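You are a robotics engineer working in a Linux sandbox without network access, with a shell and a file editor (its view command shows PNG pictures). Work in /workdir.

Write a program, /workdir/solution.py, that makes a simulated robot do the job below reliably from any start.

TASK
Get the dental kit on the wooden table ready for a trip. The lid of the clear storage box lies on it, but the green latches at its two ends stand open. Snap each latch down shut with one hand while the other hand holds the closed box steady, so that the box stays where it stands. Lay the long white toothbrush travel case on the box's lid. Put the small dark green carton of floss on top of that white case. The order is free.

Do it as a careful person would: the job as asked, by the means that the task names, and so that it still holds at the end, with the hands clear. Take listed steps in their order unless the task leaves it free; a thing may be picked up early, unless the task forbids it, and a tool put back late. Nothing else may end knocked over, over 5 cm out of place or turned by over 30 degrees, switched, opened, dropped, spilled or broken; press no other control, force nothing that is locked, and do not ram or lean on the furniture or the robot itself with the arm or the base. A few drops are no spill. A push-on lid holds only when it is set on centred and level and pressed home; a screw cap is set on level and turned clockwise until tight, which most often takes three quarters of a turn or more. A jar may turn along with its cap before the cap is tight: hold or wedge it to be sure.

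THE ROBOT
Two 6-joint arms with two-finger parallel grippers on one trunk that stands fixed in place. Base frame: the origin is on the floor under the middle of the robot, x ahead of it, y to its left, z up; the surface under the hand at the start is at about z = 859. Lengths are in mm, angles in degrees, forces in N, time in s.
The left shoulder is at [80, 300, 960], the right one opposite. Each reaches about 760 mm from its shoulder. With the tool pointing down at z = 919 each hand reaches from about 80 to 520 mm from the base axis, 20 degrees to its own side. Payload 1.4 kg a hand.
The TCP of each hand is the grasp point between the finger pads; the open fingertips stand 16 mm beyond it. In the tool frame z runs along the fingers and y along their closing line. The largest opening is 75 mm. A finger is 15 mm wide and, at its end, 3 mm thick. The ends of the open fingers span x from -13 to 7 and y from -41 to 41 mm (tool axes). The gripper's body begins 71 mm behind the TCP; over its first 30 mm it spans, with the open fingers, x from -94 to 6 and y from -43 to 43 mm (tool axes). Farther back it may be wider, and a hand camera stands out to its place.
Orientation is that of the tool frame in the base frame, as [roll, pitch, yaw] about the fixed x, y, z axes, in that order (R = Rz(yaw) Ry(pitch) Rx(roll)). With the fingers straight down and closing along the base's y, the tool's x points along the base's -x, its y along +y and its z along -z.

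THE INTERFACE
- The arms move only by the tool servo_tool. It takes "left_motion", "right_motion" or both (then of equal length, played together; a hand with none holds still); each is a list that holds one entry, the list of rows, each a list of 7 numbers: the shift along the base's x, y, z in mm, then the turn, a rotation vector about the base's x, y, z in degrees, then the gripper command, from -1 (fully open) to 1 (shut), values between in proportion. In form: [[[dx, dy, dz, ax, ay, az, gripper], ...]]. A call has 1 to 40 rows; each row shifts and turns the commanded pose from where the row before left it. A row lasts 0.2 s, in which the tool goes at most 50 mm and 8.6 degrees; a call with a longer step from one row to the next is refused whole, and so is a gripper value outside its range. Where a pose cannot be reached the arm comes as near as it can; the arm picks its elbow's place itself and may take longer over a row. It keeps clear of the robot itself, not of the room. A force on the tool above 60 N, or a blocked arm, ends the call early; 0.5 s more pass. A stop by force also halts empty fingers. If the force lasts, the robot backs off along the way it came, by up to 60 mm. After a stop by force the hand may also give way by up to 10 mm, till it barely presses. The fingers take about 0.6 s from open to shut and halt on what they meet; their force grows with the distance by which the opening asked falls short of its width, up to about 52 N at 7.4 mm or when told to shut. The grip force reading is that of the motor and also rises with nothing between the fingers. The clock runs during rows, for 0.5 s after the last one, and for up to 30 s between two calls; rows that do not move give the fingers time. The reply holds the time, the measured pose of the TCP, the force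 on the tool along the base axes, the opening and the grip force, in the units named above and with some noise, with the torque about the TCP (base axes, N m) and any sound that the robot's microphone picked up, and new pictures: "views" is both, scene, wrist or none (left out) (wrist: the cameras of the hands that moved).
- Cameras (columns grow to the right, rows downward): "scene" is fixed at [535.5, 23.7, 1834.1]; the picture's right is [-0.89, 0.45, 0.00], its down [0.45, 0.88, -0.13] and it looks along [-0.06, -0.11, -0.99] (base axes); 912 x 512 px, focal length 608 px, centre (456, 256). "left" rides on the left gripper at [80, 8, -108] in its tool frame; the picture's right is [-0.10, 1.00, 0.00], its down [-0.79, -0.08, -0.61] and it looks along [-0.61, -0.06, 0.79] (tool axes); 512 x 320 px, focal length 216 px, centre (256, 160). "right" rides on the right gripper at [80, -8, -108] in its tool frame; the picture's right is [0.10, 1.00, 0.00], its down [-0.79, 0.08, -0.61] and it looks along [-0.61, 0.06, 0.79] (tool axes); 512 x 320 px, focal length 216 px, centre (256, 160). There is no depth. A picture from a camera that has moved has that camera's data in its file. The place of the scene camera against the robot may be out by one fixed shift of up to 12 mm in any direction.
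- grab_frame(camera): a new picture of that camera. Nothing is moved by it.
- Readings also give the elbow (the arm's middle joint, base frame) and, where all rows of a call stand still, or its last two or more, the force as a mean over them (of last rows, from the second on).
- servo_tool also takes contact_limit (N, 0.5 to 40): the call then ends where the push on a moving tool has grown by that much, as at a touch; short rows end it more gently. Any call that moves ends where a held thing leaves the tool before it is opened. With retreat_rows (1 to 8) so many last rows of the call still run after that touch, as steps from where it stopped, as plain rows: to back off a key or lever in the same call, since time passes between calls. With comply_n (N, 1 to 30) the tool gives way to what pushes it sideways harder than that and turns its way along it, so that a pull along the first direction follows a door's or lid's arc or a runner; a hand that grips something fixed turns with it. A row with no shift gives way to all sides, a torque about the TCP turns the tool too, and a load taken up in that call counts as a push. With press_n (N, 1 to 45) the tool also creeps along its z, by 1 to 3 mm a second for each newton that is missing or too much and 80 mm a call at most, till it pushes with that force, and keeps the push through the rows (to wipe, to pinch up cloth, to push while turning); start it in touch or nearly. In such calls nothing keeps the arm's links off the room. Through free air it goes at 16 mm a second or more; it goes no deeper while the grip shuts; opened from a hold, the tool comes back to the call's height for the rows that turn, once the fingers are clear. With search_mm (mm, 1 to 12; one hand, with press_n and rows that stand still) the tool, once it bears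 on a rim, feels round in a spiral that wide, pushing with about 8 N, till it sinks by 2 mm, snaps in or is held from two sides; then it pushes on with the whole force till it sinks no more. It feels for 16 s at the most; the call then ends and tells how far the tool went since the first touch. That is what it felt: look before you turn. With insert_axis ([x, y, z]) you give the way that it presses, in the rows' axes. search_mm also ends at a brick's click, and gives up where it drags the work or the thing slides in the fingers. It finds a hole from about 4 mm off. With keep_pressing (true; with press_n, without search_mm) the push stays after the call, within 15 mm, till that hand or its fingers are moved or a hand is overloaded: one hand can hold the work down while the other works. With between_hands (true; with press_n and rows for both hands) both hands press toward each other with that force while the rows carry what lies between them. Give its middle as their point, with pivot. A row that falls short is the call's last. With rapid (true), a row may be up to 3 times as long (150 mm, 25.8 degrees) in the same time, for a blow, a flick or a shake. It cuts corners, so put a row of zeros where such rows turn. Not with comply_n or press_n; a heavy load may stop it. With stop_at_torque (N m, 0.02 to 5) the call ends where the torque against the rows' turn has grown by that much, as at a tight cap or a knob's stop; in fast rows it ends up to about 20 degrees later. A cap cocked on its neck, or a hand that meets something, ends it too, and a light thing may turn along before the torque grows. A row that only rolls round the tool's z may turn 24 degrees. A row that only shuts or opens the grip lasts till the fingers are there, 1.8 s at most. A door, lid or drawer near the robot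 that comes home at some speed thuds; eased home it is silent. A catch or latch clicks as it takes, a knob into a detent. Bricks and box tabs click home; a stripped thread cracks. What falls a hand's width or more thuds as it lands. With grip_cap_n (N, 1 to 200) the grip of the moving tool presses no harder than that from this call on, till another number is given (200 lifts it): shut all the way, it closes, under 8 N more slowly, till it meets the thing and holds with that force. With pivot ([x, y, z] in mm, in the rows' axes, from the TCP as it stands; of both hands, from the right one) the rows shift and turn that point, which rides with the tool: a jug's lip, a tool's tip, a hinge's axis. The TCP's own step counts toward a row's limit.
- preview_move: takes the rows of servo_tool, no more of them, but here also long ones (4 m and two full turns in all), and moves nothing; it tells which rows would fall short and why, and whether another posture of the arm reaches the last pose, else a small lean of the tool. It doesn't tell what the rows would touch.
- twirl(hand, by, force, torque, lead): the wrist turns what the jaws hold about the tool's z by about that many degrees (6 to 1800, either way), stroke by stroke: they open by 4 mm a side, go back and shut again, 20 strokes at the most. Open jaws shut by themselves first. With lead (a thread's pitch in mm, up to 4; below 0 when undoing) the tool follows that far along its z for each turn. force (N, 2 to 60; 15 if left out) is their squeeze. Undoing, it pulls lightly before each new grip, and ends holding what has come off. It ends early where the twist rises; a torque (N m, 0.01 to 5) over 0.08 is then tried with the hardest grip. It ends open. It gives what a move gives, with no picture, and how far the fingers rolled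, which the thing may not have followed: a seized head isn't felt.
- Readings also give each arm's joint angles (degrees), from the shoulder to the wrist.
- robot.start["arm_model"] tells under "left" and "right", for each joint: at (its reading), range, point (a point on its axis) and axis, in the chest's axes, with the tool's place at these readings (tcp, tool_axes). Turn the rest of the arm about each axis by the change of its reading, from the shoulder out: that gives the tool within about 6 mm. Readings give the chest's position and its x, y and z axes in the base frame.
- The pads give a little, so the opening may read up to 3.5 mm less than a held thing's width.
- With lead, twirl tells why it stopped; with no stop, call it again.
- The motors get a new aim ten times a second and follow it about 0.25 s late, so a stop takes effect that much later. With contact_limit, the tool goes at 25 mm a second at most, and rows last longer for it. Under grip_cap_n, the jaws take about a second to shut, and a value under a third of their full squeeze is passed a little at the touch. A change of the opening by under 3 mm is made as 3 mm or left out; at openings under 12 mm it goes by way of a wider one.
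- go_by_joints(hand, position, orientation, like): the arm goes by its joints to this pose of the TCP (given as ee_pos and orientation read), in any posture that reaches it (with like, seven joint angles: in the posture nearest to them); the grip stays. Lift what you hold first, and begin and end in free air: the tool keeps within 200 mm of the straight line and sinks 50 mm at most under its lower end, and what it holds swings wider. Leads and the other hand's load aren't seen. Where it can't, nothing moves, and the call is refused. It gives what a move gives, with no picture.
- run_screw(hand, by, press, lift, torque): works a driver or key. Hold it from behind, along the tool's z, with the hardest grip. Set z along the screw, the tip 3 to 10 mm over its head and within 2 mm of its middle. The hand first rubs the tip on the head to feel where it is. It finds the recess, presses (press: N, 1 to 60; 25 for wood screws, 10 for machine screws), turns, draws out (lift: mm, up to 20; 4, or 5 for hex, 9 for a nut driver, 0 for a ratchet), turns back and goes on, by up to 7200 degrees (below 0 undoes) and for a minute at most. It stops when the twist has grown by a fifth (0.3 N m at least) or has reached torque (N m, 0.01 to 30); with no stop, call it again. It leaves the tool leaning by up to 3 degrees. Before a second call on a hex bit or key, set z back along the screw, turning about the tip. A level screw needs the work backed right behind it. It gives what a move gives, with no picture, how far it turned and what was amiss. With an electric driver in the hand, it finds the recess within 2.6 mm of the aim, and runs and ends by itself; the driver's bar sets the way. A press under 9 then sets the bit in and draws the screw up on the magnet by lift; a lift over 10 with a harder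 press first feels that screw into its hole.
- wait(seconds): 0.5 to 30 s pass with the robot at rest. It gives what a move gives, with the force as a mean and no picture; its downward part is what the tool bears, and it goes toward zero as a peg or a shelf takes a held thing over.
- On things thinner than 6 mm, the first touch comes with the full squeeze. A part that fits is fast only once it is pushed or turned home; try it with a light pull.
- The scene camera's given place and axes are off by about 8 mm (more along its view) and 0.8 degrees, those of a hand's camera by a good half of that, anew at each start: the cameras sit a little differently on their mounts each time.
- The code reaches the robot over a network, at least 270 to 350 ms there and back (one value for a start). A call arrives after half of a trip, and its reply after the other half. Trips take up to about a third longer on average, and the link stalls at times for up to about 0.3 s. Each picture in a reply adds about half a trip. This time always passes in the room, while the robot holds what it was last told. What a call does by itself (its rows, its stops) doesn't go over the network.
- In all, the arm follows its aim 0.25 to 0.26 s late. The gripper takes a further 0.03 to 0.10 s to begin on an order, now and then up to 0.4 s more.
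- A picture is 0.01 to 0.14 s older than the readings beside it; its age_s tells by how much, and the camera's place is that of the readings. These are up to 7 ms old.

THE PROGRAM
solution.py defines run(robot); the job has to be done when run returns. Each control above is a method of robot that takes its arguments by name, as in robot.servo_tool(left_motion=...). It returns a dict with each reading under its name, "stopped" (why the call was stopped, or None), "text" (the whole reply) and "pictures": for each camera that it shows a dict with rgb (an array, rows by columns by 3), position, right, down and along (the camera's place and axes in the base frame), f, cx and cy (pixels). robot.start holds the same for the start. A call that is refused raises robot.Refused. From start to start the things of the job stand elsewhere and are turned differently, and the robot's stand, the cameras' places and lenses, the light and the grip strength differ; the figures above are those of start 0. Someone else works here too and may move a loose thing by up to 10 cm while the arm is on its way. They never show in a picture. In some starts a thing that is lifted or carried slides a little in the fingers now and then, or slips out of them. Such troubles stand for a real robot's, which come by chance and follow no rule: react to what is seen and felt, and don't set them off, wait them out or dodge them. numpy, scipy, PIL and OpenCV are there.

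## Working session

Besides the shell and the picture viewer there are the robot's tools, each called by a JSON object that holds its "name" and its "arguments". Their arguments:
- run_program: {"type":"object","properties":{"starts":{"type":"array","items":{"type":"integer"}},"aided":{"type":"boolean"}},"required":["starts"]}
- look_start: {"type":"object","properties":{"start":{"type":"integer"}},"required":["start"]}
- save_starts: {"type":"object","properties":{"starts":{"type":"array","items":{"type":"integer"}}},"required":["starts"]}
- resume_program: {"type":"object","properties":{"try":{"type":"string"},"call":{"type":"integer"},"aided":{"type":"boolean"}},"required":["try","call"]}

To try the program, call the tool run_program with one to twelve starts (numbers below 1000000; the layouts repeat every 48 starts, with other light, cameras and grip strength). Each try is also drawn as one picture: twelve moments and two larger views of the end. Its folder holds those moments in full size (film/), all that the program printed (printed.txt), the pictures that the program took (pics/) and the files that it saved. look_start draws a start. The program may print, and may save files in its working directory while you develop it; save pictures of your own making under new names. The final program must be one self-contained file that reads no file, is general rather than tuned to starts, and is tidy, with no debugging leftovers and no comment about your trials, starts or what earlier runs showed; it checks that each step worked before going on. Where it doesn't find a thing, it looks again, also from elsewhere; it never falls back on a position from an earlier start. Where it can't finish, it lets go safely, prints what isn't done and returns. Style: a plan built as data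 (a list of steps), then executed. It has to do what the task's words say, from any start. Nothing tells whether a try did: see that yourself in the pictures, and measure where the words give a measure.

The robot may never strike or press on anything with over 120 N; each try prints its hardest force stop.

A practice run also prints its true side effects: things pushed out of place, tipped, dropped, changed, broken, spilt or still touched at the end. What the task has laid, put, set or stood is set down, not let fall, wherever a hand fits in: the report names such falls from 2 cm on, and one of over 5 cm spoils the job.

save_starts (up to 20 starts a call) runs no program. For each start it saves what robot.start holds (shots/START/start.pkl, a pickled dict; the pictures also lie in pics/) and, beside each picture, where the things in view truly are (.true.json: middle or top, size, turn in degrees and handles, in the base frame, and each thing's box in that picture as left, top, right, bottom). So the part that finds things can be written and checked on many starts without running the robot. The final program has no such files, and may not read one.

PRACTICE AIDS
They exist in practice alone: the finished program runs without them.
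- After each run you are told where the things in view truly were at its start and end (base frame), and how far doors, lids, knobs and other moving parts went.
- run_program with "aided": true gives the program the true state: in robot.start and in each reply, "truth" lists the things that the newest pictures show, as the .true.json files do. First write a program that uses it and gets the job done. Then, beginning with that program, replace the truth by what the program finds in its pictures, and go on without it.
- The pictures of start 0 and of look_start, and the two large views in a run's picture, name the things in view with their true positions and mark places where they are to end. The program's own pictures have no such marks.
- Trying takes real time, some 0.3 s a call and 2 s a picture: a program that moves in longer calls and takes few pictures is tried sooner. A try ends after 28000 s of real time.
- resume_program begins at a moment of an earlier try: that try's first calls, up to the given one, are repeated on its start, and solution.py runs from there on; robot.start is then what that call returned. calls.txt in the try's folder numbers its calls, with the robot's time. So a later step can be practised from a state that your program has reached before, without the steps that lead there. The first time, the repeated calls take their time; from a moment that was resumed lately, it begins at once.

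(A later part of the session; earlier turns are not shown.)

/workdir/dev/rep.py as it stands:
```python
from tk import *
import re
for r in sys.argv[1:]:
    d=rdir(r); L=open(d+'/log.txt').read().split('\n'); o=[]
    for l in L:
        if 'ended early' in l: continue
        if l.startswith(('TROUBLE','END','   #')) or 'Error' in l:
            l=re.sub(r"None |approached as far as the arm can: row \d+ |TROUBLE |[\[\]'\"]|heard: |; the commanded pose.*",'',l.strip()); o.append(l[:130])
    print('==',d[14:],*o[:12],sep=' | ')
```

{"name": "run_program", "arguments": {"starts": [105,99,102,57,108,109,110,111,112,113,114,116], "aided": true}}

```text
start 105: the program ran to its end; ended at 300 s after 123 calls; force stops 0; side effects: none; picture: runs/039_start105/film.png
truly, at the start (base frame, mm): clear storage box middle [516.0, 36.0, 892.0], turned -123.0 degrees; clear box front latch middle [400.0, 117.0, 939.0], turned to 90.0 degrees (shut 0.0, open 90.0); clear box back latch middle [638.0, -36.0, 939.0], turned to 90.0 degrees (shut 0.0, open 90.0); toothbrush travel case middle [494.0, -182.0, 873.0], turned 72.0 degrees; clear box lid middle [516.0, 36.0, 932.0], turned -123.0 degrees; mint floss pack middle [579.0, 294.0, 866.0], turned 3.0 degrees; throat lozenges pack middle [564.0, 248.0, 877.0], turned 179.0 degrees; whitening strips box middle [449.0, 61.0, 876.0], turned -123.0 degrees; guest towel middle [593.0, -449.0, 857.0], its own corners [[340.0, -286.0, 857.0], [327.0, -577.0, 860.0], [829.0, -603.0, 857.0], [842.0, -311.0, 858.0]], 100% lying open; toothbrush middle [542.0, 55.0, 899.0], turned -123.0 degrees; floss picks box middle [549.0, 14.0, 876.0], turned -123.0 degrees; rechargeable battery middle [732.0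, 155.0, 867.0], turned -95.0 degrees; cotton scarf middle [617.0, 600.0, 857.0], its own corners [[369.0, 860.0, 857.0], [364.0, 363.0, 859.0], [863.0, 345.0, 857.0], [868.0, 842.0, 858.0]], 100% lying open; rechargeable battery middle [731.0, 124.0, 867.0], turned -91.0 degrees; rechargeable battery middle [730.0, 93.0, 867.0], turned -87.0 degrees; battery dish middle [730.0, 77.0, 866.0], turned -91.0 degrees
truly, at the end (base frame, mm): clear storage box middle [510.0, 36.0, 892.0], turned -125.0 degrees; clear box front latch middle [404.0, 117.0, 920.0], turned to -0.0 degrees (shut 0.0, open 90.0); clear box back latch middle [622.0, -36.0, 920.0], turned to -0.0 degrees (shut 0.0, open 90.0); toothbrush travel case middle [512.0, 40.0, 955.0], turned 76.0 degrees; clear box lid middle [510.0, 36.0, 932.0], turned -125.0 degrees; mint floss pack middle [507.0, 40.0, 981.0], turned -6.0 degrees; throat lozenges pack middle [564.0, 248.0, 877.0], turned 179.0 degrees; guest towel middle [593.0, -449.0, 857.0], its own corners [[340.0, -286.0, 857.0], [327.0, -577.0, 860.0], [829.0, -603.0, 857.0], [842.0, -311.0, 858.0]], 100% lying open; whitening strips box middle [445.0, 64.0, 876.0], turned -125.0 degrees; cotton scarf middle [617.0, 600.0, 857.0], its own corners [[369.0, 860.0, 857.0], [364.0, 363.0, 859.0], [863.0, 345.0, 857.0], [868.0, 842.0, 858.0]], 100% lying open
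truly, parts that move: clear box front latch turns from 0 (shut) to 90 (open) degrees: 90 at the start, 0 to 90 on the way, -0 at the end; clear box back latch turns from 0 (shut) to 90 (open) degrees: 90 at the start, -0 to 90 on the way, -0 at the end; battery tester button slides from 0 (shut) to 2 (open) mm: -0 at the start, -0 to -0 on the way, -0 at the end

start 99: the program ran to its end; ended at 256 s after 104 calls; force stops 0; side effects: none; picture: runs/039_start99/film.png
truly, at the start (base frame, mm): clear storage box middle [566.0, 60.0, 896.0], turned 139.0 degrees; clear box front latch middle [663.0, 164.0, 943.0], turned to 90.0 degrees (shut 0.0, open 90.0); clear box back latch middle [477.0, -50.0, 943.0], turned to 90.0 degrees (shut 0.0, open 90.0); toothbrush travel case middle [469.0, -220.0, 878.0], turned -133.0 degrees; clear box lid middle [566.0, 60.0, 937.0], turned 139.0 degrees; mint floss pack middle [501.0, 273.0, 870.0], turned -23.0 degrees; throat lozenges pack middle [601.0, 239.0, 882.0], turned 175.0 degrees; whitening strips box middle [601.0, 123.0, 880.0], turned 139.0 degrees; floss picks box middle [540.0, 30.0, 880.0], turned 139.0 degrees; guest towel middle [628.0, -505.0, 861.0], its own corners [[385.0, -327.0, 862.0], [355.0, -617.0, 864.0], [854.0, -673.0, 862.0], [884.0, -383.0, 862.0]], 100% lying open; toothbrush middle [581.0, 31.0, 903.0], turned 139.0 degrees; battery tester button middle [784.0, -230.0, 881.0], slid to -0.0 (shut 0.0, open 2.0); cotton scarf middle [715.0, 541.0, 861.0], its own corners [[483.0, 815.0, 862.0], [448.0, 319.0, 863.0], [945.0, 271.0, 862.0], [980.0, 766.0, 862.0]], 100% lying open; battery tester middle [802.0, -219.0, 872.0], turned -103.0 degrees
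truly, at the end (base frame, mm): clear storage box middle [566.0, 61.0, 896.0], turned 139.0 degrees; clear box front latch middle [656.0, 159.0, 924.0], turned to -0.0 degrees (shut 0.0, open 90.0); clear box back latch middle [483.0, -43.0, 924.0], turned to -0.0 degrees (shut 0.0, open 90.0); toothbrush travel case middle [558.0, 56.0, 959.0], turned -46.0 degrees; clear box lid middle [566.0, 61.0, 937.0], turned 139.0 degrees; mint floss pack middle [558.0, 55.0, 986.0], turned -131.0 degrees; throat lozenges pack middle [601.0, 239.0, 882.0], turned 175.0 degrees; guest towel middle [628.0, -505.0, 861.0], its own corners [[385.0, -327.0, 862.0], [355.0, -617.0, 864.0], [854.0, -673.0, 862.0], [884.0, -383.0, 862.0]], 100% lying open
truly, parts that move: clear box front latch turns from 0 (shut) to 90 (open) degrees: 90 at the start, -0 to 90 on the way, -0 at the end; clear box back latch turns from 0 (shut) to 90 (open) degrees: 90 at the start, 0 to 90 on the way, -0 at the end; battery tester button slides from 0 (shut) to 2 (open) mm: -0 at the start, -0 to -0 on the way, -0 at the end

start 102: the program ran to its end; ended at 271 s after 107 calls; force stops 0; side effects: none; picture: runs/039_start102/film.png
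truly, at the start (base frame, mm): clear storage box middle [572.0, -86.0, 886.0], turned 139.0 degrees; clear box front latch middle [669.0, 17.0, 933.0], turned to 90.0 degrees (shut 0.0, open 90.0); clear box back latch middle [483.0, -197.0, 933.0], turned to 90.0 degrees (shut 0.0, open 90.0); toothbrush travel case middle [619.0, -279.0, 867.0], turned -86.0 degrees; clear box lid middle [572.0, -86.0, 927.0], turned 139.0 degrees; mint floss pack middle [497.0, 195.0, 860.0], turned 161.0 degrees; floss picks box middle [546.0, -117.0, 870.0], turned 139.0 degrees; toothbrush middle [587.0, -115.0, 893.0], turned 139.0 degrees; throat lozenges pack middle [640.0, 149.0, 871.0], turned -177.0 degrees; cotton scarf middle [665.0, 504.0, 851.0], its own corners [[398.0, 744.0, 852.0], [431.0, 248.0, 853.0], [930.0, 268.0, 852.0], [897.0, 764.0, 852.0]], 100% lying open; whitening strips box middle [607.0, -24.0, 870.0], turned 139.0 degrees; guest towel middle [723.0, -544.0, 851.0], its own corners [[458.0, -401.0, 852.0], [467.0, -692.0, 854.0], [969.0, -679.0, 852.0], [960.0, -388.0, 852.0]], 100% lying open; battery tester button middle [840.0, -250.0, 871.0], slid to -0.0 (shut 0.0, open 2.0)
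truly, at the end (base frame, mm): clear storage box middle [570.0, -86.0, 886.0], turned 140.0 degrees; clear box front latch middle [660.0, 12.0, 914.0], turned to -0.0 degrees (shut 0.0, open 90.0); clear box back latch middle [488.0, -191.0, 914.0], turned to -0.0 degrees (shut 0.0, open 90.0); toothbrush travel case middle [545.0, -83.0, 948.0], turned -49.0 degrees; clear box lid middle [570.0, -86.0, 927.0], turned 140.0 degrees; mint floss pack middle [538.0, -95.0, 974.0], turned 151.0 degrees; floss picks box middle [544.0, -117.0, 870.0], turned 140.0 degrees; toothbrush middle [585.0, -115.0, 893.0], turned 140.0 degrees
truly, parts that move: clear box front latch turns from 0 (shut) to 90 (open) degrees: 90 at the start, -0 to 90 on the way, -0 at the end; clear box back latch turns from 0 (shut) to 90 (open) degrees: 90 at the start, -0 to 90 on the way, -0 at the end; battery tester button slides from 0 (shut) to 2 (open) mm: -0 at the start, -0 to -0 on the way, -0 at the end

start 57: the program ran to its end; ended at 303 s after 121 calls; force stops 0; side effects: none; picture: runs/039_start57/film.png
truly, at the start (base frame, mm): clear storage box middle [516.0, 36.0, 892.0], turned -123.0 degrees; clear box front latch middle [400.0, 117.0, 939.0], turned to 90.0 degrees (shut 0.0, open 90.0); clear box back latch middle [638.0, -36.0, 939.0], turned to 90.0 degrees (shut 0.0, open 90.0); toothbrush travel case middle [494.0, -182.0, 873.0], turned 72.0 degrees; clear box lid middle [516.0, 36.0, 932.0], turned -123.0 degrees; mint floss pack middle [579.0, 294.0, 866.0], turned 3.0 degrees; throat lozenges pack middle [564.0, 248.0, 877.0], turned 179.0 degrees; guest towel middle [593.0, -449.0, 857.0], its own corners [[340.0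, -286.0, 857.0], [327.0, -577.0, 860.0], [829.0, -603.0, 857.0], [842.0, -311.0, 858.0]], 100% lying open; whitening strips box middle [449.0, 61.0, 876.0], turned -123.0 degrees; toothbrush middle [542.0, 55.0, 899.0], turned -123.0 degrees; floss picks box middle [549.0, 14.0, 876.0], turned -123.0 degrees; battery tester button middle [733.0, -165.0, 877.0], slid to -0.0 (shut 0.0, open 2.0); rechargeable battery middle [732.0, 155.0, 867.0], turned -95.0 degrees; cotton scarf middle [617.0, 600.0, 857.0], its own corners [[369.0, 860.0, 857.0], [364.0, 363.0, 859.0], [863.0, 345.0, 857.0], [868.0, 842.0, 858.0]], 100% lying open; rechargeable battery middle [731.0, 124.0, 867.0], turned -91.0 degrees; battery tester middle [750.0, -153.0, 868.0], turned -99.0 degrees
truly, at the end (base frame, mm): clear storage box middle [507.0, 36.0, 892.0], turned -126.0 degrees; clear box front latch middle [402.0, 119.0, 920.0], turned to -0.0 degrees (shut 0.0, open 90.0); clear box back latch middle [617.0, -38.0, 920.0], turned to -0.0 degrees (shut 0.0, open 90.0); toothbrush travel case middle [511.0, 34.0, 955.0], turned 74.0 degrees; clear box lid middle [507.0, 36.0, 932.0], turned -126.0 degrees; mint floss pack middle [506.0, 35.0, 981.0], turned -7.0 degrees; throat lozenges pack middle [564.0, 248.0, 877.0], turned 179.0 degrees; guest towel middle [593.0, -449.0, 857.0], its own corners [[340.0, -286.0, 857.0], [327.0, -577.0, 860.0], [829.0, -603.0, 857.0], [842.0, -311.0, 858.0]], 100% lying open; whitening strips box middle [442.0, 65.0, 876.0], turned -126.0 degrees; cotton scarf middle [617.0, 600.0, 857.0], its own corners [[369.0, 860.0, 857.0], [364.0, 363.0, 859.0], [863.0, 345.0, 857.0], [868.0, 842.0, 858.0]], 100% lying open
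truly, parts that move: clear box front latch turns from 0 (shut) to 90 (open) degrees: 90 at the start, -0 to 90 on the way, -0 at the end; clear box back latch turns from 0 (shut) to 90 (open) degrees: 90 at the start, -0 to 90 on the way, -0 at the end; battery tester button slides from 0 (shut) to 2 (open) mm: -0 at the start, -0 to -0 on the way, -0 at the end

start 108: the program ran to its end; ended at 248 s after 102 calls; force stops 0; side effects: none; picture: runs/039_start108/film.png
truly, at the start (base frame, mm): clear storage box middle [424.0, 75.0, 902.0], turned 179.0 degrees; clear box front latch middle [430.0, 216.0, 949.0], turned to 90.0 degrees (shut 0.0, open 90.0); clear box back latch middle [427.0, -67.0, 949.0], turned to 90.0 degrees (shut 0.0, open 90.0); toothbrush travel case middle [426.0, -181.0, 884.0], turned -152.0 degrees; clear box lid middle [424.0, 75.0, 943.0], turned 179.0 degrees; mint floss pack middle [390.0, 266.0, 877.0], turned -85.0 degrees; whitening strips box middle [410.0, 145.0, 886.0], turned 179.0 degrees; throat lozenges pack middle [496.0, 284.0, 887.0], turned 179.0 degrees; toothbrush middle [454.0, 62.0, 910.0], turned 179.0 degrees; floss picks box middle [423.0, 35.0, 886.0], turned 179.0 degrees; guest towel middle [602.0, -456.0, 868.0], its own corners [[346.0, -297.0, 868.0], [338.0, -588.0, 870.0], [840.0, -607.0, 868.0], [848.0, -315.0, 869.0]], 100% lying open; cotton scarf middle [610.0, 593.0, 868.0], its own corners [[358.0, 850.0, 868.0], [361.0, 353.0, 869.0], [860.0, 342.0, 868.0], [858.0, 838.0, 868.0]], 100% lying open
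truly, at the end (base frame, mm): clear storage box middle [423.0, 76.0, 902.0], turned 180.0 degrees; clear box front latch middle [429.0, 209.0, 930.0], turned to -0.0 degrees (shut 0.0, open 90.0); clear box back latch middle [427.0, -57.0, 930.0], turned to -0.0 degrees (shut 0.0, open 90.0); toothbrush travel case middle [424.0, 75.0, 965.0], turned 173.0 degrees; clear box lid middle [423.0, 76.0, 943.0], turned 180.0 degrees; mint floss pack middle [423.0, 77.0, 991.0], turned -93.0 degrees; throat lozenges pack middle [496.0, 284.0, 887.0], turned 179.0 degrees; whitening strips box middle [409.0, 146.0, 886.0], turned 180.0 degrees; guest towel middle [602.0, -456.0, 868.0], its own corners [[346.0, -297.0, 868.0], [338.0, -588.0, 870.0], [840.0, -607.0, 868.0], [848.0, -315.0, 869.0]], 100% lying open; toothbrush middle [453.0, 64.0, 910.0], turned 180.0 degrees; floss picks box middle [423.0, 36.0, 886.0], turned 180.0 degrees; cotton scarf middle [610.0, 593.0, 868.0], its own corners [[358.0, 850.0, 868.0], [361.0, 353.0, 869.0], [860.0, 342.0, 868.0], [858.0, 838.0, 868.0]], 100% lying open
truly, parts that move: clear box front latch turns from 0 (shut) to 90 (open) degrees: 90 at the start, -0 to 90 on the way, -0 at the end; clear box back latch turns from 0 (shut) to 90 (open) degrees: 90 at the start, -0 to 90 on the way, -0 at the end; battery tester button slides from 0 (shut) to 2 (open) mm: -0 at the start, -0 to -0 on the way, -0 at the end

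start 109: the program ran to its end; ended at 308 s after 119 calls; force stops 0; side effects: none; picture: runs/039_start109/film.png
truly, at the start (base frame, mm): clear storage box middle [501.0, -56.0, 902.0], turned 100.0 degrees; clear box front latch middle [642.0, -37.0, 949.0], turned to 90.0 degrees (shut 0.0, open 90.0); clear box back latch middle [362.0, -85.0, 949.0], turned to 90.0 degrees (shut 0.0, open 90.0); toothbrush travel case middle [535.0, -270.0, 883.0], turned -103.0 degrees; clear box lid middle [501.0, -56.0, 942.0], turned 100.0 degrees; mint floss pack middle [535.0, 159.0, 876.0], turned 104.0 degrees; throat lozenges pack middle [564.0, 209.0, 887.0], turned 174.0 degrees; toothbrush middle [494.0, -88.0, 909.0], turned 100.0 degrees; floss picks box middle [462.0, -63.0, 886.0], turned 100.0 degrees; guest towel middle [565.0, -534.0, 867.0], its own corners [[327.0, -350.0, 867.0], [289.0, -639.0, 870.0], [786.0, -708.0, 867.0], [825.0, -419.0, 868.0]], 100% lying open; cotton scarf middle [681.0, 509.0, 867.0], its own corners [[456.0, 789.0, 867.0], [408.0, 295.0, 869.0], [904.0, 233.0, 867.0], [952.0, 727.0, 868.0]], 100% lying open; whitening strips box middle [568.0, -30.0, 886.0], turned 100.0 degrees; battery tester button middle [729.0, -264.0, 887.0], slid to -0.0 (shut 0.0, open 2.0); rechargeable battery middle [756.0, 55.0, 877.0], turned -100.0 degrees; battery tester middle [747.0, -253.0, 878.0], turned -104.0 degrees; rechargeable battery middle [753.0, 24.0, 877.0], turned -96.0 degrees
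truly, at the end (base frame, mm): clear storage box middle [501.0, -57.0, 902.0], turned 100.0 degrees; clear box front latch middle [633.0, -39.0, 930.0], turned to -0.0 degrees (shut 0.0, open 90.0); clear box back latch middle [371.0, -84.0, 930.0], turned to -0.0 degrees (shut 0.0, open 90.0); toothbrush travel case middle [498.0, -56.0, 965.0], turned -80.0 degrees; clear box lid middle [501.0, -57.0, 942.0], turned 100.0 degrees; mint floss pack middle [494.0, -58.0, 991.0], turned 28.0 degrees; guest towel middle [565.0, -534.0, 867.0], its own corners [[327.0, -350.0, 867.0], [289.0, -639.0, 870.0], [786.0, -708.0, 867.0], [825.0, -419.0, 868.0]], 100% lying open; throat lozenges pack middle [564.0, 209.0, 887.0], turned 174.0 degrees; toothbrush middle [494.0, -88.0, 909.0], turned 100.0 degrees; floss picks box middle [462.0, -63.0, 886.0], turned 100.0 degrees
truly, parts that move: clear box front latch turns from 0 (shut) to 90 (open) degrees: 90 at the start, -0 to 90 on the way, -0 at the end; clear box back latch turns from 0 (shut) to 90 (open) degrees: 90 at the start, -0 to 90 on the way, -0 at the end; battery tester button slides from 0 (shut) to 2 (open) mm: -0 at the start, -0 to -0 on the way, -0 at the end

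start 110: the program ran to its end; ended at 334 s after 132 calls; force stops 0; side effects: none; picture: runs/039_start110/film.png
truly, at the start (base frame, mm): clear storage box middle [572.0, 31.0, 903.0], turned 145.0 degrees; clear box front latch middle [657.0, 144.0, 950.0], turned to 90.0 degrees (shut 0.0, open 90.0); clear box back latch middle [495.0, -89.0, 950.0], turned to 90.0 degrees (shut 0.0, open 90.0); toothbrush travel case middle [477.0, -171.0, 885.0], turned -90.0 degrees; clear box lid middle [572.0, 31.0, 944.0], turned 145.0 degrees; mint floss pack middle [409.0, 204.0, 878.0], turned -178.0 degrees; throat lozenges pack middle [609.0, 276.0, 889.0], turned 174.0 degrees; guest towel middle [585.0, -421.0, 869.0], its own corners [[345.0, -239.0, 869.0], [310.0, -528.0, 871.0], [807.0, -593.0, 869.0], [843.0, -303.0, 870.0]], 100% lying open; whitening strips box middle [599.0, 97.0, 887.0], turned 145.0 degrees; floss picks box middle [549.0, -2.0, 887.0], turned 145.0 degrees; toothbrush middle [590.0, 4.0, 911.0], turned 145.0 degrees
truly, at the end (base frame, mm): clear storage box middle [569.0, 31.0, 903.0], turned 146.0 degrees; clear box front latch middle [648.0, 138.0, 931.0], turned to -0.0 degrees (shut 0.0, open 90.0); clear box back latch middle [498.0, -82.0, 931.0], turned to -0.0 degrees (shut 0.0, open 90.0); toothbrush travel case middle [565.0, 31.0, 966.0], turned -39.0 degrees; clear box lid middle [569.0, 31.0, 944.0], turned 146.0 degrees; mint floss pack middle [566.0, 29.0, 993.0], turned -125.0 degrees; guest towel middle [585.0, -421.0, 869.0], its own corners [[345.0, -239.0, 869.0], [310.0, -528.0, 871.0], [807.0, -593.0, 869.0], [843.0, -303.0, 870.0]], 100% lying open; throat lozenges pack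 middle [609.0, 277.0, 889.0], turned 174.0 degrees
truly, parts that move: clear box front latch turns from 0 (shut) to 90 (open) degrees: 90 at the start, -0 to 90 on the way, -0 at the end; clear box back latch turns from 0 (shut) to 90 (open) degrees: 90 at the start, -0 to 90 on the way, -0 at the end; battery tester button slides from 0 (shut) to 2 (open) mm: -0 at the start, -0 to -0 on the way, -0 at the end

start 111: the program ran to its end; ended at 249 s after 101 calls; force stops 0; side effects: none; picture: runs/039_start111/film.png
truly, at the start (base frame, mm): clear storage box middle [556.0, 134.0, 889.0], turned 117.0 degrees; clear box front latch middle [685.0, 194.0, 936.0], turned to 90.0 degrees (shut 0.0, open 90.0); clear box back latch middle [433.0, 65.0, 936.0], turned to 90.0 degrees (shut 0.0, open 90.0); toothbrush travel case middle [567.0, -122.0, 870.0], turned 105.0 degrees; clear box lid middle [556.0, 134.0, 930.0], turned 117.0 degrees; mint floss pack middle [459.0, 300.0, 863.0], turned 134.0 degrees; throat lozenges pack middle [521.0, 321.0, 873.0], turned -176.0 degrees; floss picks box middle [521.0, 116.0, 873.0], turned 117.0 degrees; whitening strips box middle [612.0, 180.0, 873.0], turned 117.0 degrees; toothbrush middle [559.0, 102.0, 897.0], turned 117.0 degrees; guest towel middle [675.0, -409.0, 855.0], its own corners [[408.0, -270.0, 855.0], [422.0, -561.0, 857.0], [924.0, -540.0, 855.0], [909.0, -249.0, 856.0]], 100% lying open; rechargeable battery middle [757.0, 205.0, 865.0], turned -90.0 degrees; rechargeable battery middle [759.0, 174.0, 865.0], turned -86.0 degrees; cotton scarf middle [601.0, 638.0, 854.0], its own corners [[330.0, 874.0, 855.0], [371.0, 379.0, 856.0], [870.0, 407.0, 855.0],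 [829.0, 902.0, 855.0]], 100% lying open; rechargeable battery middle [761.0, 143.0, 865.0], turned -82.0 degrees; battery dish middle [762.0, 127.0, 863.0], turned -86.0 degrees
truly, at the end (base frame, mm): clear storage box middle [555.0, 134.0, 889.0], turned 117.0 degrees; clear box front latch middle [676.0, 190.0, 917.0], turned to -0.0 degrees (shut 0.0, open 90.0); clear box back latch middle [439.0, 68.0, 917.0], turned to -0.0 degrees (shut 0.0, open 90.0); toothbrush travel case middle [539.0, 117.0, 951.0], turned 127.0 degrees; clear box lid middle [555.0, 134.0, 930.0], turned 117.0 degrees; mint floss pack middle [537.0, 114.0, 977.0], turned -164.0 degrees; throat lozenges pack middle [521.0, 321.0, 873.0], turned -176.0 degrees; floss picks box middle [520.0, 115.0, 873.0], turned 117.0 degrees; toothbrush middle [558.0, 101.0, 897.0], turned 117.0 degrees; whitening strips box middle [611.0, 179.0, 873.0], turned 117.0 degrees; guest towel middle [675.0, -409.0, 855.0], its own corners [[408.0, -270.0, 855.0], [422.0, -561.0, 857.0], [924.0, -540.0, 855.0], [909.0, -249.0, 856.0]], 100% lying open
truly, parts that move: clear box front latch turns from 0 (shut) to 90 (open) degrees: 90 at the start, -0 to 90 on the way, -0 at the end; clear box back latch turns from 0 (shut) to 90 (open) degrees: 90 at the start, 0 to 90 on the way, -0 at the end; battery tester button slides from 0 (shut) to 2 (open) mm: -0 at the start, -0 to -0 on the way, -0 at the end

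start 112: the program ran to its end; ended at 260 s after 106 calls; force stops 0; side effects: none; picture: runs/039_start112/film.png
truly, at the start (base frame, mm): clear storage box middle [561.0, 7.0, 891.0], turned 156.0 degrees; clear box front latch middle [622.0, 135.0, 938.0], turned to 90.0 degrees (shut 0.0, open 90.0); clear box back latch middle [508.0, -124.0, 938.0], turned to 90.0 degrees (shut 0.0, open 90.0); toothbrush travel case middle [457.0, -206.0, 873.0], turned 98.0 degrees; clear box lid middle [561.0, 7.0, 932.0], turned 156.0 degrees; mint floss pack middle [571.0, 303.0, 866.0], turned -117.0 degrees; throat lozenges pack middle [598.0, 215.0, 878.0], turned 178.0 degrees; guest towel middle [623.0, -453.0, 857.0], its own corners [[371.0, -288.0, 857.0], [356.0, -579.0, 860.0], [857.0, -609.0, 857.0], [873.0, -317.0, 858.0]], 100% lying open; whitening strips box middle [575.0, 77.0, 875.0], turned 156.0 degrees; floss picks box middle [544.0, -29.0, 875.0], turned 156.0 degrees; toothbrush middle [583.0, -16.0, 899.0], turned 156.0 degrees; battery tester button middle [765.0, -170.0, 876.0], slid to -0.0 (shut 0.0, open 2.0); cotton scarf middle [655.0, 596.0, 857.0], its own corners [[409.0, 858.0, 857.0], [400.0, 361.0, 859.0], [899.0, 339.0, 857.0], [908.0, 835.0, 857.0]], 100% lying open; rechargeable battery middle [766.0, 150.0, 867.0], turned -96.0 degrees; battery tester middle [782.0, -158.0, 867.0], turned -100.0 degrees; rechargeable battery middle [765.0, 119.0, 867.0], turned -92.0 degrees
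truly, at the end (base frame, mm): clear storage box middle [560.0, 8.0, 891.0], turned 156.0 degrees; clear box front latch middle [618.0, 128.0, 920.0], turned to -0.0 degrees (shut 0.0, open 90.0); clear box back latch middle [512.0, -116.0, 920.0], turned to -0.0 degrees (shut 0.0, open 90.0); toothbrush travel case middle [561.0, 13.0, 954.0], turned 151.0 degrees; clear box lid middle [560.0, 8.0, 932.0], turned 156.0 degrees; mint floss pack middle [564.0, 15.0, 980.0], turned -120.0 degrees; guest towel middle [623.0, -453.0, 857.0], its own corners [[371.0, -288.0, 857.0], [356.0, -579.0, 860.0], [857.0, -609.0, 857.0], [873.0, -317.0, 858.0]], 100% lying open; throat lozenges pack middle [598.0, 215.0, 878.0], turned 178.0 degrees
truly, parts that move: clear box front latch turns from 0 (shut) to 90 (open) degrees: 90 at the start, -0 to 90 on the way, -0 at the end; clear box back latch turns from 0 (shut) to 90 (open) degrees: 90 at the start, -0 to 90 on the way, -0 at the end; battery tester button slides from 0 (shut) to 2 (open) mm: -0 at the start, -0 to -0 on the way, -0 at the end

start 113: the program ran to its end; ended at 299 s after 126 calls; force stops 0; side effects: none; picture: runs/039_start113/film.png
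truly, at the start (base frame, mm): clear storage box middle [477.0, 16.0, 897.0], turned 173.0 degrees; clear box front latch middle [498.0, 156.0, 944.0], turned to 90.0 degrees (shut 0.0, open 90.0); clear box back latch middle [465.0, -126.0, 944.0], turned to 90.0 degrees (shut 0.0, open 90.0); toothbrush travel case middle [393.0, -229.0, 878.0], turned -58.0 degrees; clear box lid middle [477.0, 16.0, 938.0], turned 173.0 degrees; mint floss pack middle [442.0, 282.0, 872.0], turned 2.0 degrees; throat lozenges pack middle [556.0, 237.0, 882.0], turned 174.0 degrees; guest towel middle [557.0, -505.0, 863.0], its own corners [[318.0, -323.0, 863.0], [282.0, -612.0, 866.0], [779.0, -678.0, 863.0], [815.0, -388.0, 864.0]], 100% lying open; whitening strips box middle [470.0, 87.0, 881.0], turned 173.0 degrees; battery tester button middle [719.0, -234.0, 882.0], slid to -0.0 (shut 0.0, open 2.0); battery tester middle [737.0, -223.0, 873.0], turned -104.0 degrees; floss picks box middle [472.0, -24.0, 881.0], turned 173.0 degrees; toothbrush middle [505.0, 0.0, 905.0], turned 173.0 degrees; rechargeable battery middle [727.0, -69.0, 873.0], turned -92.0 degrees; rechargeable battery middle [730.0, -38.0, 873.0], turned -96.0 degrees; cotton scarf middle [664.0, 538.0, 863.0], its own corners [[438.0, 817.0, 863.0], [393.0, 323.0, 865.0], [889.0, 264.0, 863.0], [934.0, 759.0, 863.0]], 100% lying open
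truly, at the end (base frame, mm): clear storage box middle [474.0, 13.0, 897.0], turned 173.0 degrees; clear box front latch middle [495.0, 145.0, 925.0], turned to -0.0 degrees (shut 0.0, open 90.0); clear box back latch middle [464.0, -120.0, 925.0], turned to -0.0 degrees (shut 0.0, open 90.0); toothbrush travel case middle [480.0, 11.0, 960.0], turned -6.0 degrees; clear box lid middle [474.0, 13.0, 938.0], turned 173.0 degrees; mint floss pack middle [482.0, 9.0, 986.0], turned -75.0 degrees; guest towel middle [557.0, -505.0, 863.0], its own corners [[318.0, -323.0, 863.0], [282.0, -612.0, 866.0], [779.0, -678.0, 863.0], [815.0, -388.0, 864.0]], 100% lying open; throat lozenges pack middle [556.0, 237.0, 882.0], turned 174.0 degrees; whitening strips box middle [468.0, 84.0, 881.0], turned 173.0 degrees; floss picks box middle [470.0, -27.0, 881.0], turned 173.0 degrees
truly, parts that move: clear box front latch turns from 0 (shut) to 90 (open) degrees: 90 at the start, -0 to 90 on the way, -0 at the end; clear box back latch turns from 0 (shut) to 90 (open) degrees: 90 at the start, 0 to 90 on the way, -0 at the end; battery tester button slides from 0 (shut) to 2 (open) mm: -0 at the start, -0 to -0 on the way, -0 at the end

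start 114: the program ran to its end; ended at 312 s after 129 calls; force stops 0; side effects: none; picture: runs/039_start114/film.png
truly, at the start (base frame, mm): clear storage box middle [475.0, -15.0, 888.0], turned -177.0 degrees; clear box front latch middle [473.0, 127.0, 935.0], turned to 90.0 degrees (shut 0.0, open 90.0); clear box back latch middle [488.0, -156.0, 935.0], turned to 90.0 degrees (shut 0.0, open 90.0); toothbrush travel case middle [551.0, -224.0, 870.0], turned 73.0 degrees; clear box lid middle [475.0, -15.0, 929.0], turned -177.0 degrees; mint floss pack middle [444.0, 225.0, 863.0], turned -57.0 degrees; throat lozenges pack middle [591.0, 174.0, 875.0], turned 175.0 degrees; whitening strips box middle [457.0, 55.0, 872.0], turned -177.0 degrees; floss picks box middle [477.0, -54.0, 872.0], turned -177.0 degrees; guest towel middle [579.0, -527.0, 854.0], its own corners [[336.0, -349.0, 854.0], [307.0, -639.0, 857.0], [805.0, -694.0, 854.0], [835.0, -404.0, 855.0]], 100% lying open; toothbrush middle [506.0, -25.0, 896.0], turned -177.0 degrees; battery tester button middle [735.0, -251.0, 873.0], slid to -0.0 (shut 0.0, open 2.0); cotton scarf middle [664.0, 519.0, 854.0], its own corners [[432.0, 793.0, 854.0], [398.0, 298.0, 856.0], [895.0, 250.0, 854.0], [929.0, 745.0, 854.0]], 100% lying open; battery tester middle [753.0, -241.0, 864.0], turned -103.0 degrees; rechargeable battery middle [740.0, -87.0, 864.0], turned -91.0 degrees; rechargeable battery middle [743.0, -56.0, 864.0], turned -95.0 degrees
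truly, at the end (base frame, mm): clear storage box middle [474.0, -16.0, 888.0], turned -177.0 degrees; clear box front latch middle [473.0, 117.0, 917.0], turned to -0.0 degrees (shut 0.0, open 90.0); clear box back latch middle [486.0, -149.0, 917.0], turned to -0.0 degrees (shut 0.0, open 90.0); toothbrush travel case middle [472.0, -24.0, 951.0], turned 169.0 degrees; clear box lid middle [474.0, -16.0, 929.0], turned -177.0 degrees; mint floss pack middle [469.0, -25.0, 977.0], turned -92.0 degrees; guest towel middle [579.0, -527.0, 854.0], its own corners [[336.0, -349.0, 854.0], [307.0, -639.0, 857.0], [805.0, -694.0, 854.0], [835.0, -404.0, 855.0]], 100% lying open; floss picks box middle [476.0, -56.0, 872.0], turned -177.0 degrees; whitening strips box middle [456.0, 53.0, 872.0], turned -177.0 degrees; throat lozenges pack middle [591.0, 174.0, 875.0], turned 175.0 degrees
truly, parts that move: clear box front latch turns from 0 (shut) to 90 (open) degrees: 90 at the start, -0 to 90 on the way, -0 at the end; clear box back latch turns from 0 (shut) to 90 (open) degrees: 90 at the start, -0 to 90 on the way, -0 at the end; battery tester button slides from 0 (shut) to 2 (open) mm: -0 at the start, -0 to -0 on the way, -0 at the end

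start 116: the program ran to its end; ended at 282 s after 111 calls; force stops 0; side effects: none; picture: runs/039_start116/film.png
truly, at the start (base frame, mm): clear storage box middle [529.0, 40.0, 892.0], turned 98.0 degrees; clear box front latch middle [670.0, 55.0, 939.0], turned to 90.0 degrees (shut 0.0, open 90.0); clear box back latch middle [390.0, 14.0, 939.0], turned to 90.0 degrees (shut 0.0, open 90.0); toothbrush travel case middle [457.0, -215.0, 873.0], turned 159.0 degrees; clear box lid middle [529.0, 40.0, 933.0], turned 98.0 degrees; mint floss pack middle [497.0, 174.0, 866.0], turned 29.0 degrees; throat lozenges pack middle [624.0, 243.0, 878.0], turned -180.0 degrees; floss picks box middle [490.0, 34.0, 876.0], turned 98.0 degrees; whitening strips box middle [596.0, 64.0, 876.0], turned 98.0 degrees; toothbrush middle [522.0, 8.0, 900.0], turned 98.0 degrees; cotton scarf middle [608.0, 553.0, 857.0], its own corners [[353.0, 807.0, 858.0], [361.0, 310.0, 859.0], [860.0, 304.0, 858.0], [853.0, 801.0, 858.0]], 100% lying open; guest towel middle [611.0, -496.0, 858.0], its own corners [[354.0, -340.0, 858.0], [348.0, -631.0, 860.0], [850.0, -644.0, 858.0], [856.0, -352.0, 859.0]], 100% lying open; rechargeable battery middle [734.0, 111.0, 868.0], turned -94.0 degrees; rechargeable battery middle [734.0, 80.0, 868.0], turned -90.0 degrees; rechargeable battery middle [734.0, 49.0, 868.0], turned -86.0 degrees; battery dish middle [734.0, 33.0, 866.0], turned -90.0 degrees
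truly, at the end (base frame, mm): clear storage box middle [528.0, 39.0, 892.0], turned 99.0 degrees; clear box front latch middle [660.0, 54.0, 920.0], turned to -0.0 degrees (shut 0.0, open 90.0); clear box back latch middle [397.0, 13.0, 920.0], turned to -0.0 degrees (shut 0.0, open 90.0); toothbrush travel case middle [524.0, 30.0, 954.0], turned 104.0 degrees; clear box lid middle [528.0, 39.0, 933.0], turned 99.0 degrees; mint floss pack middle [520.0, 29.0, 980.0], turned 30.0 degrees; guest towel middle [611.0, -496.0, 858.0], its own corners [[354.0, -340.0, 858.0], [348.0, -631.0, 860.0], [850.0, -644.0, 858.0], [856.0, -352.0, 859.0]], 100% lying open; cotton scarf middle [608.0, 553.0, 857.0], its own corners [[353.0, 807.0, 858.0], [361.0, 310.0, 859.0], [860.0, 304.0, 858.0], [853.0, 801.0, 858.0]], 100% lying open; throat lozenges pack middle [624.0, 243.0, 878.0], turned -180.0 degrees
truly, parts that move: clear box front latch turns from 0 (shut) to 90 (open) degrees: 90 at the start, -0 to 90 on the way, -0 at the end; clear box back latch turns from 0 (shut) to 90 (open) degrees: 90 at the start, -0 to 90 on the way, -0 at the end; battery tester button slides from 0 (shut) to 2 (open) mm: -0 at the start, -0 to -0 on the way, -0 at the end
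```

```bash
cd /workdir && ls && wc -l src/*.py && cat dev/mk.sh && cd dev && python3 rep.py 039:105 039:109 039:110 039:113 039:114 039:57
```

```text
__pycache__
dev
pics
runs
shots
solution.py
src
start0
  232 src/a_geom.py
  437 src/b_vision.py
  372 src/c_motion.py
  357 src/d_job.py
 1398 total
cd /workdir; cat src/[a-d]_*.py > solution.py; [ "$1" = final ] || cat dev/hook.py >> solution.py; python3 -m py_compile solution.py
== | 039_start105 | #31 click | #52 click | #66 stopped in row 4 (right hand): the held thing left the tool | END #123 cpu 45
== | 039_start109 | #34 click | #56 click | #90 stopped in row 4 (left hand): the held thing left the tool | END #119 cpu 45
== | 039_start110 | #32 click | #54 click | the case is not seen where it was #69 | the case is not seen where it was #82 | END #132 cpu 50
== | 039_start113 | #32 click | #52 click | #72 stopped in row 6 (right hand): the held thing left the tool | END #126 cpu 43
== | 039_start114 | #33 click | #54 click | the floss is not seen where it was #88 | END #129 cpu 49
== | 039_start57 | #33 click | #55 click | the case is not seen where it was #72 | END #121 cpu 45
```

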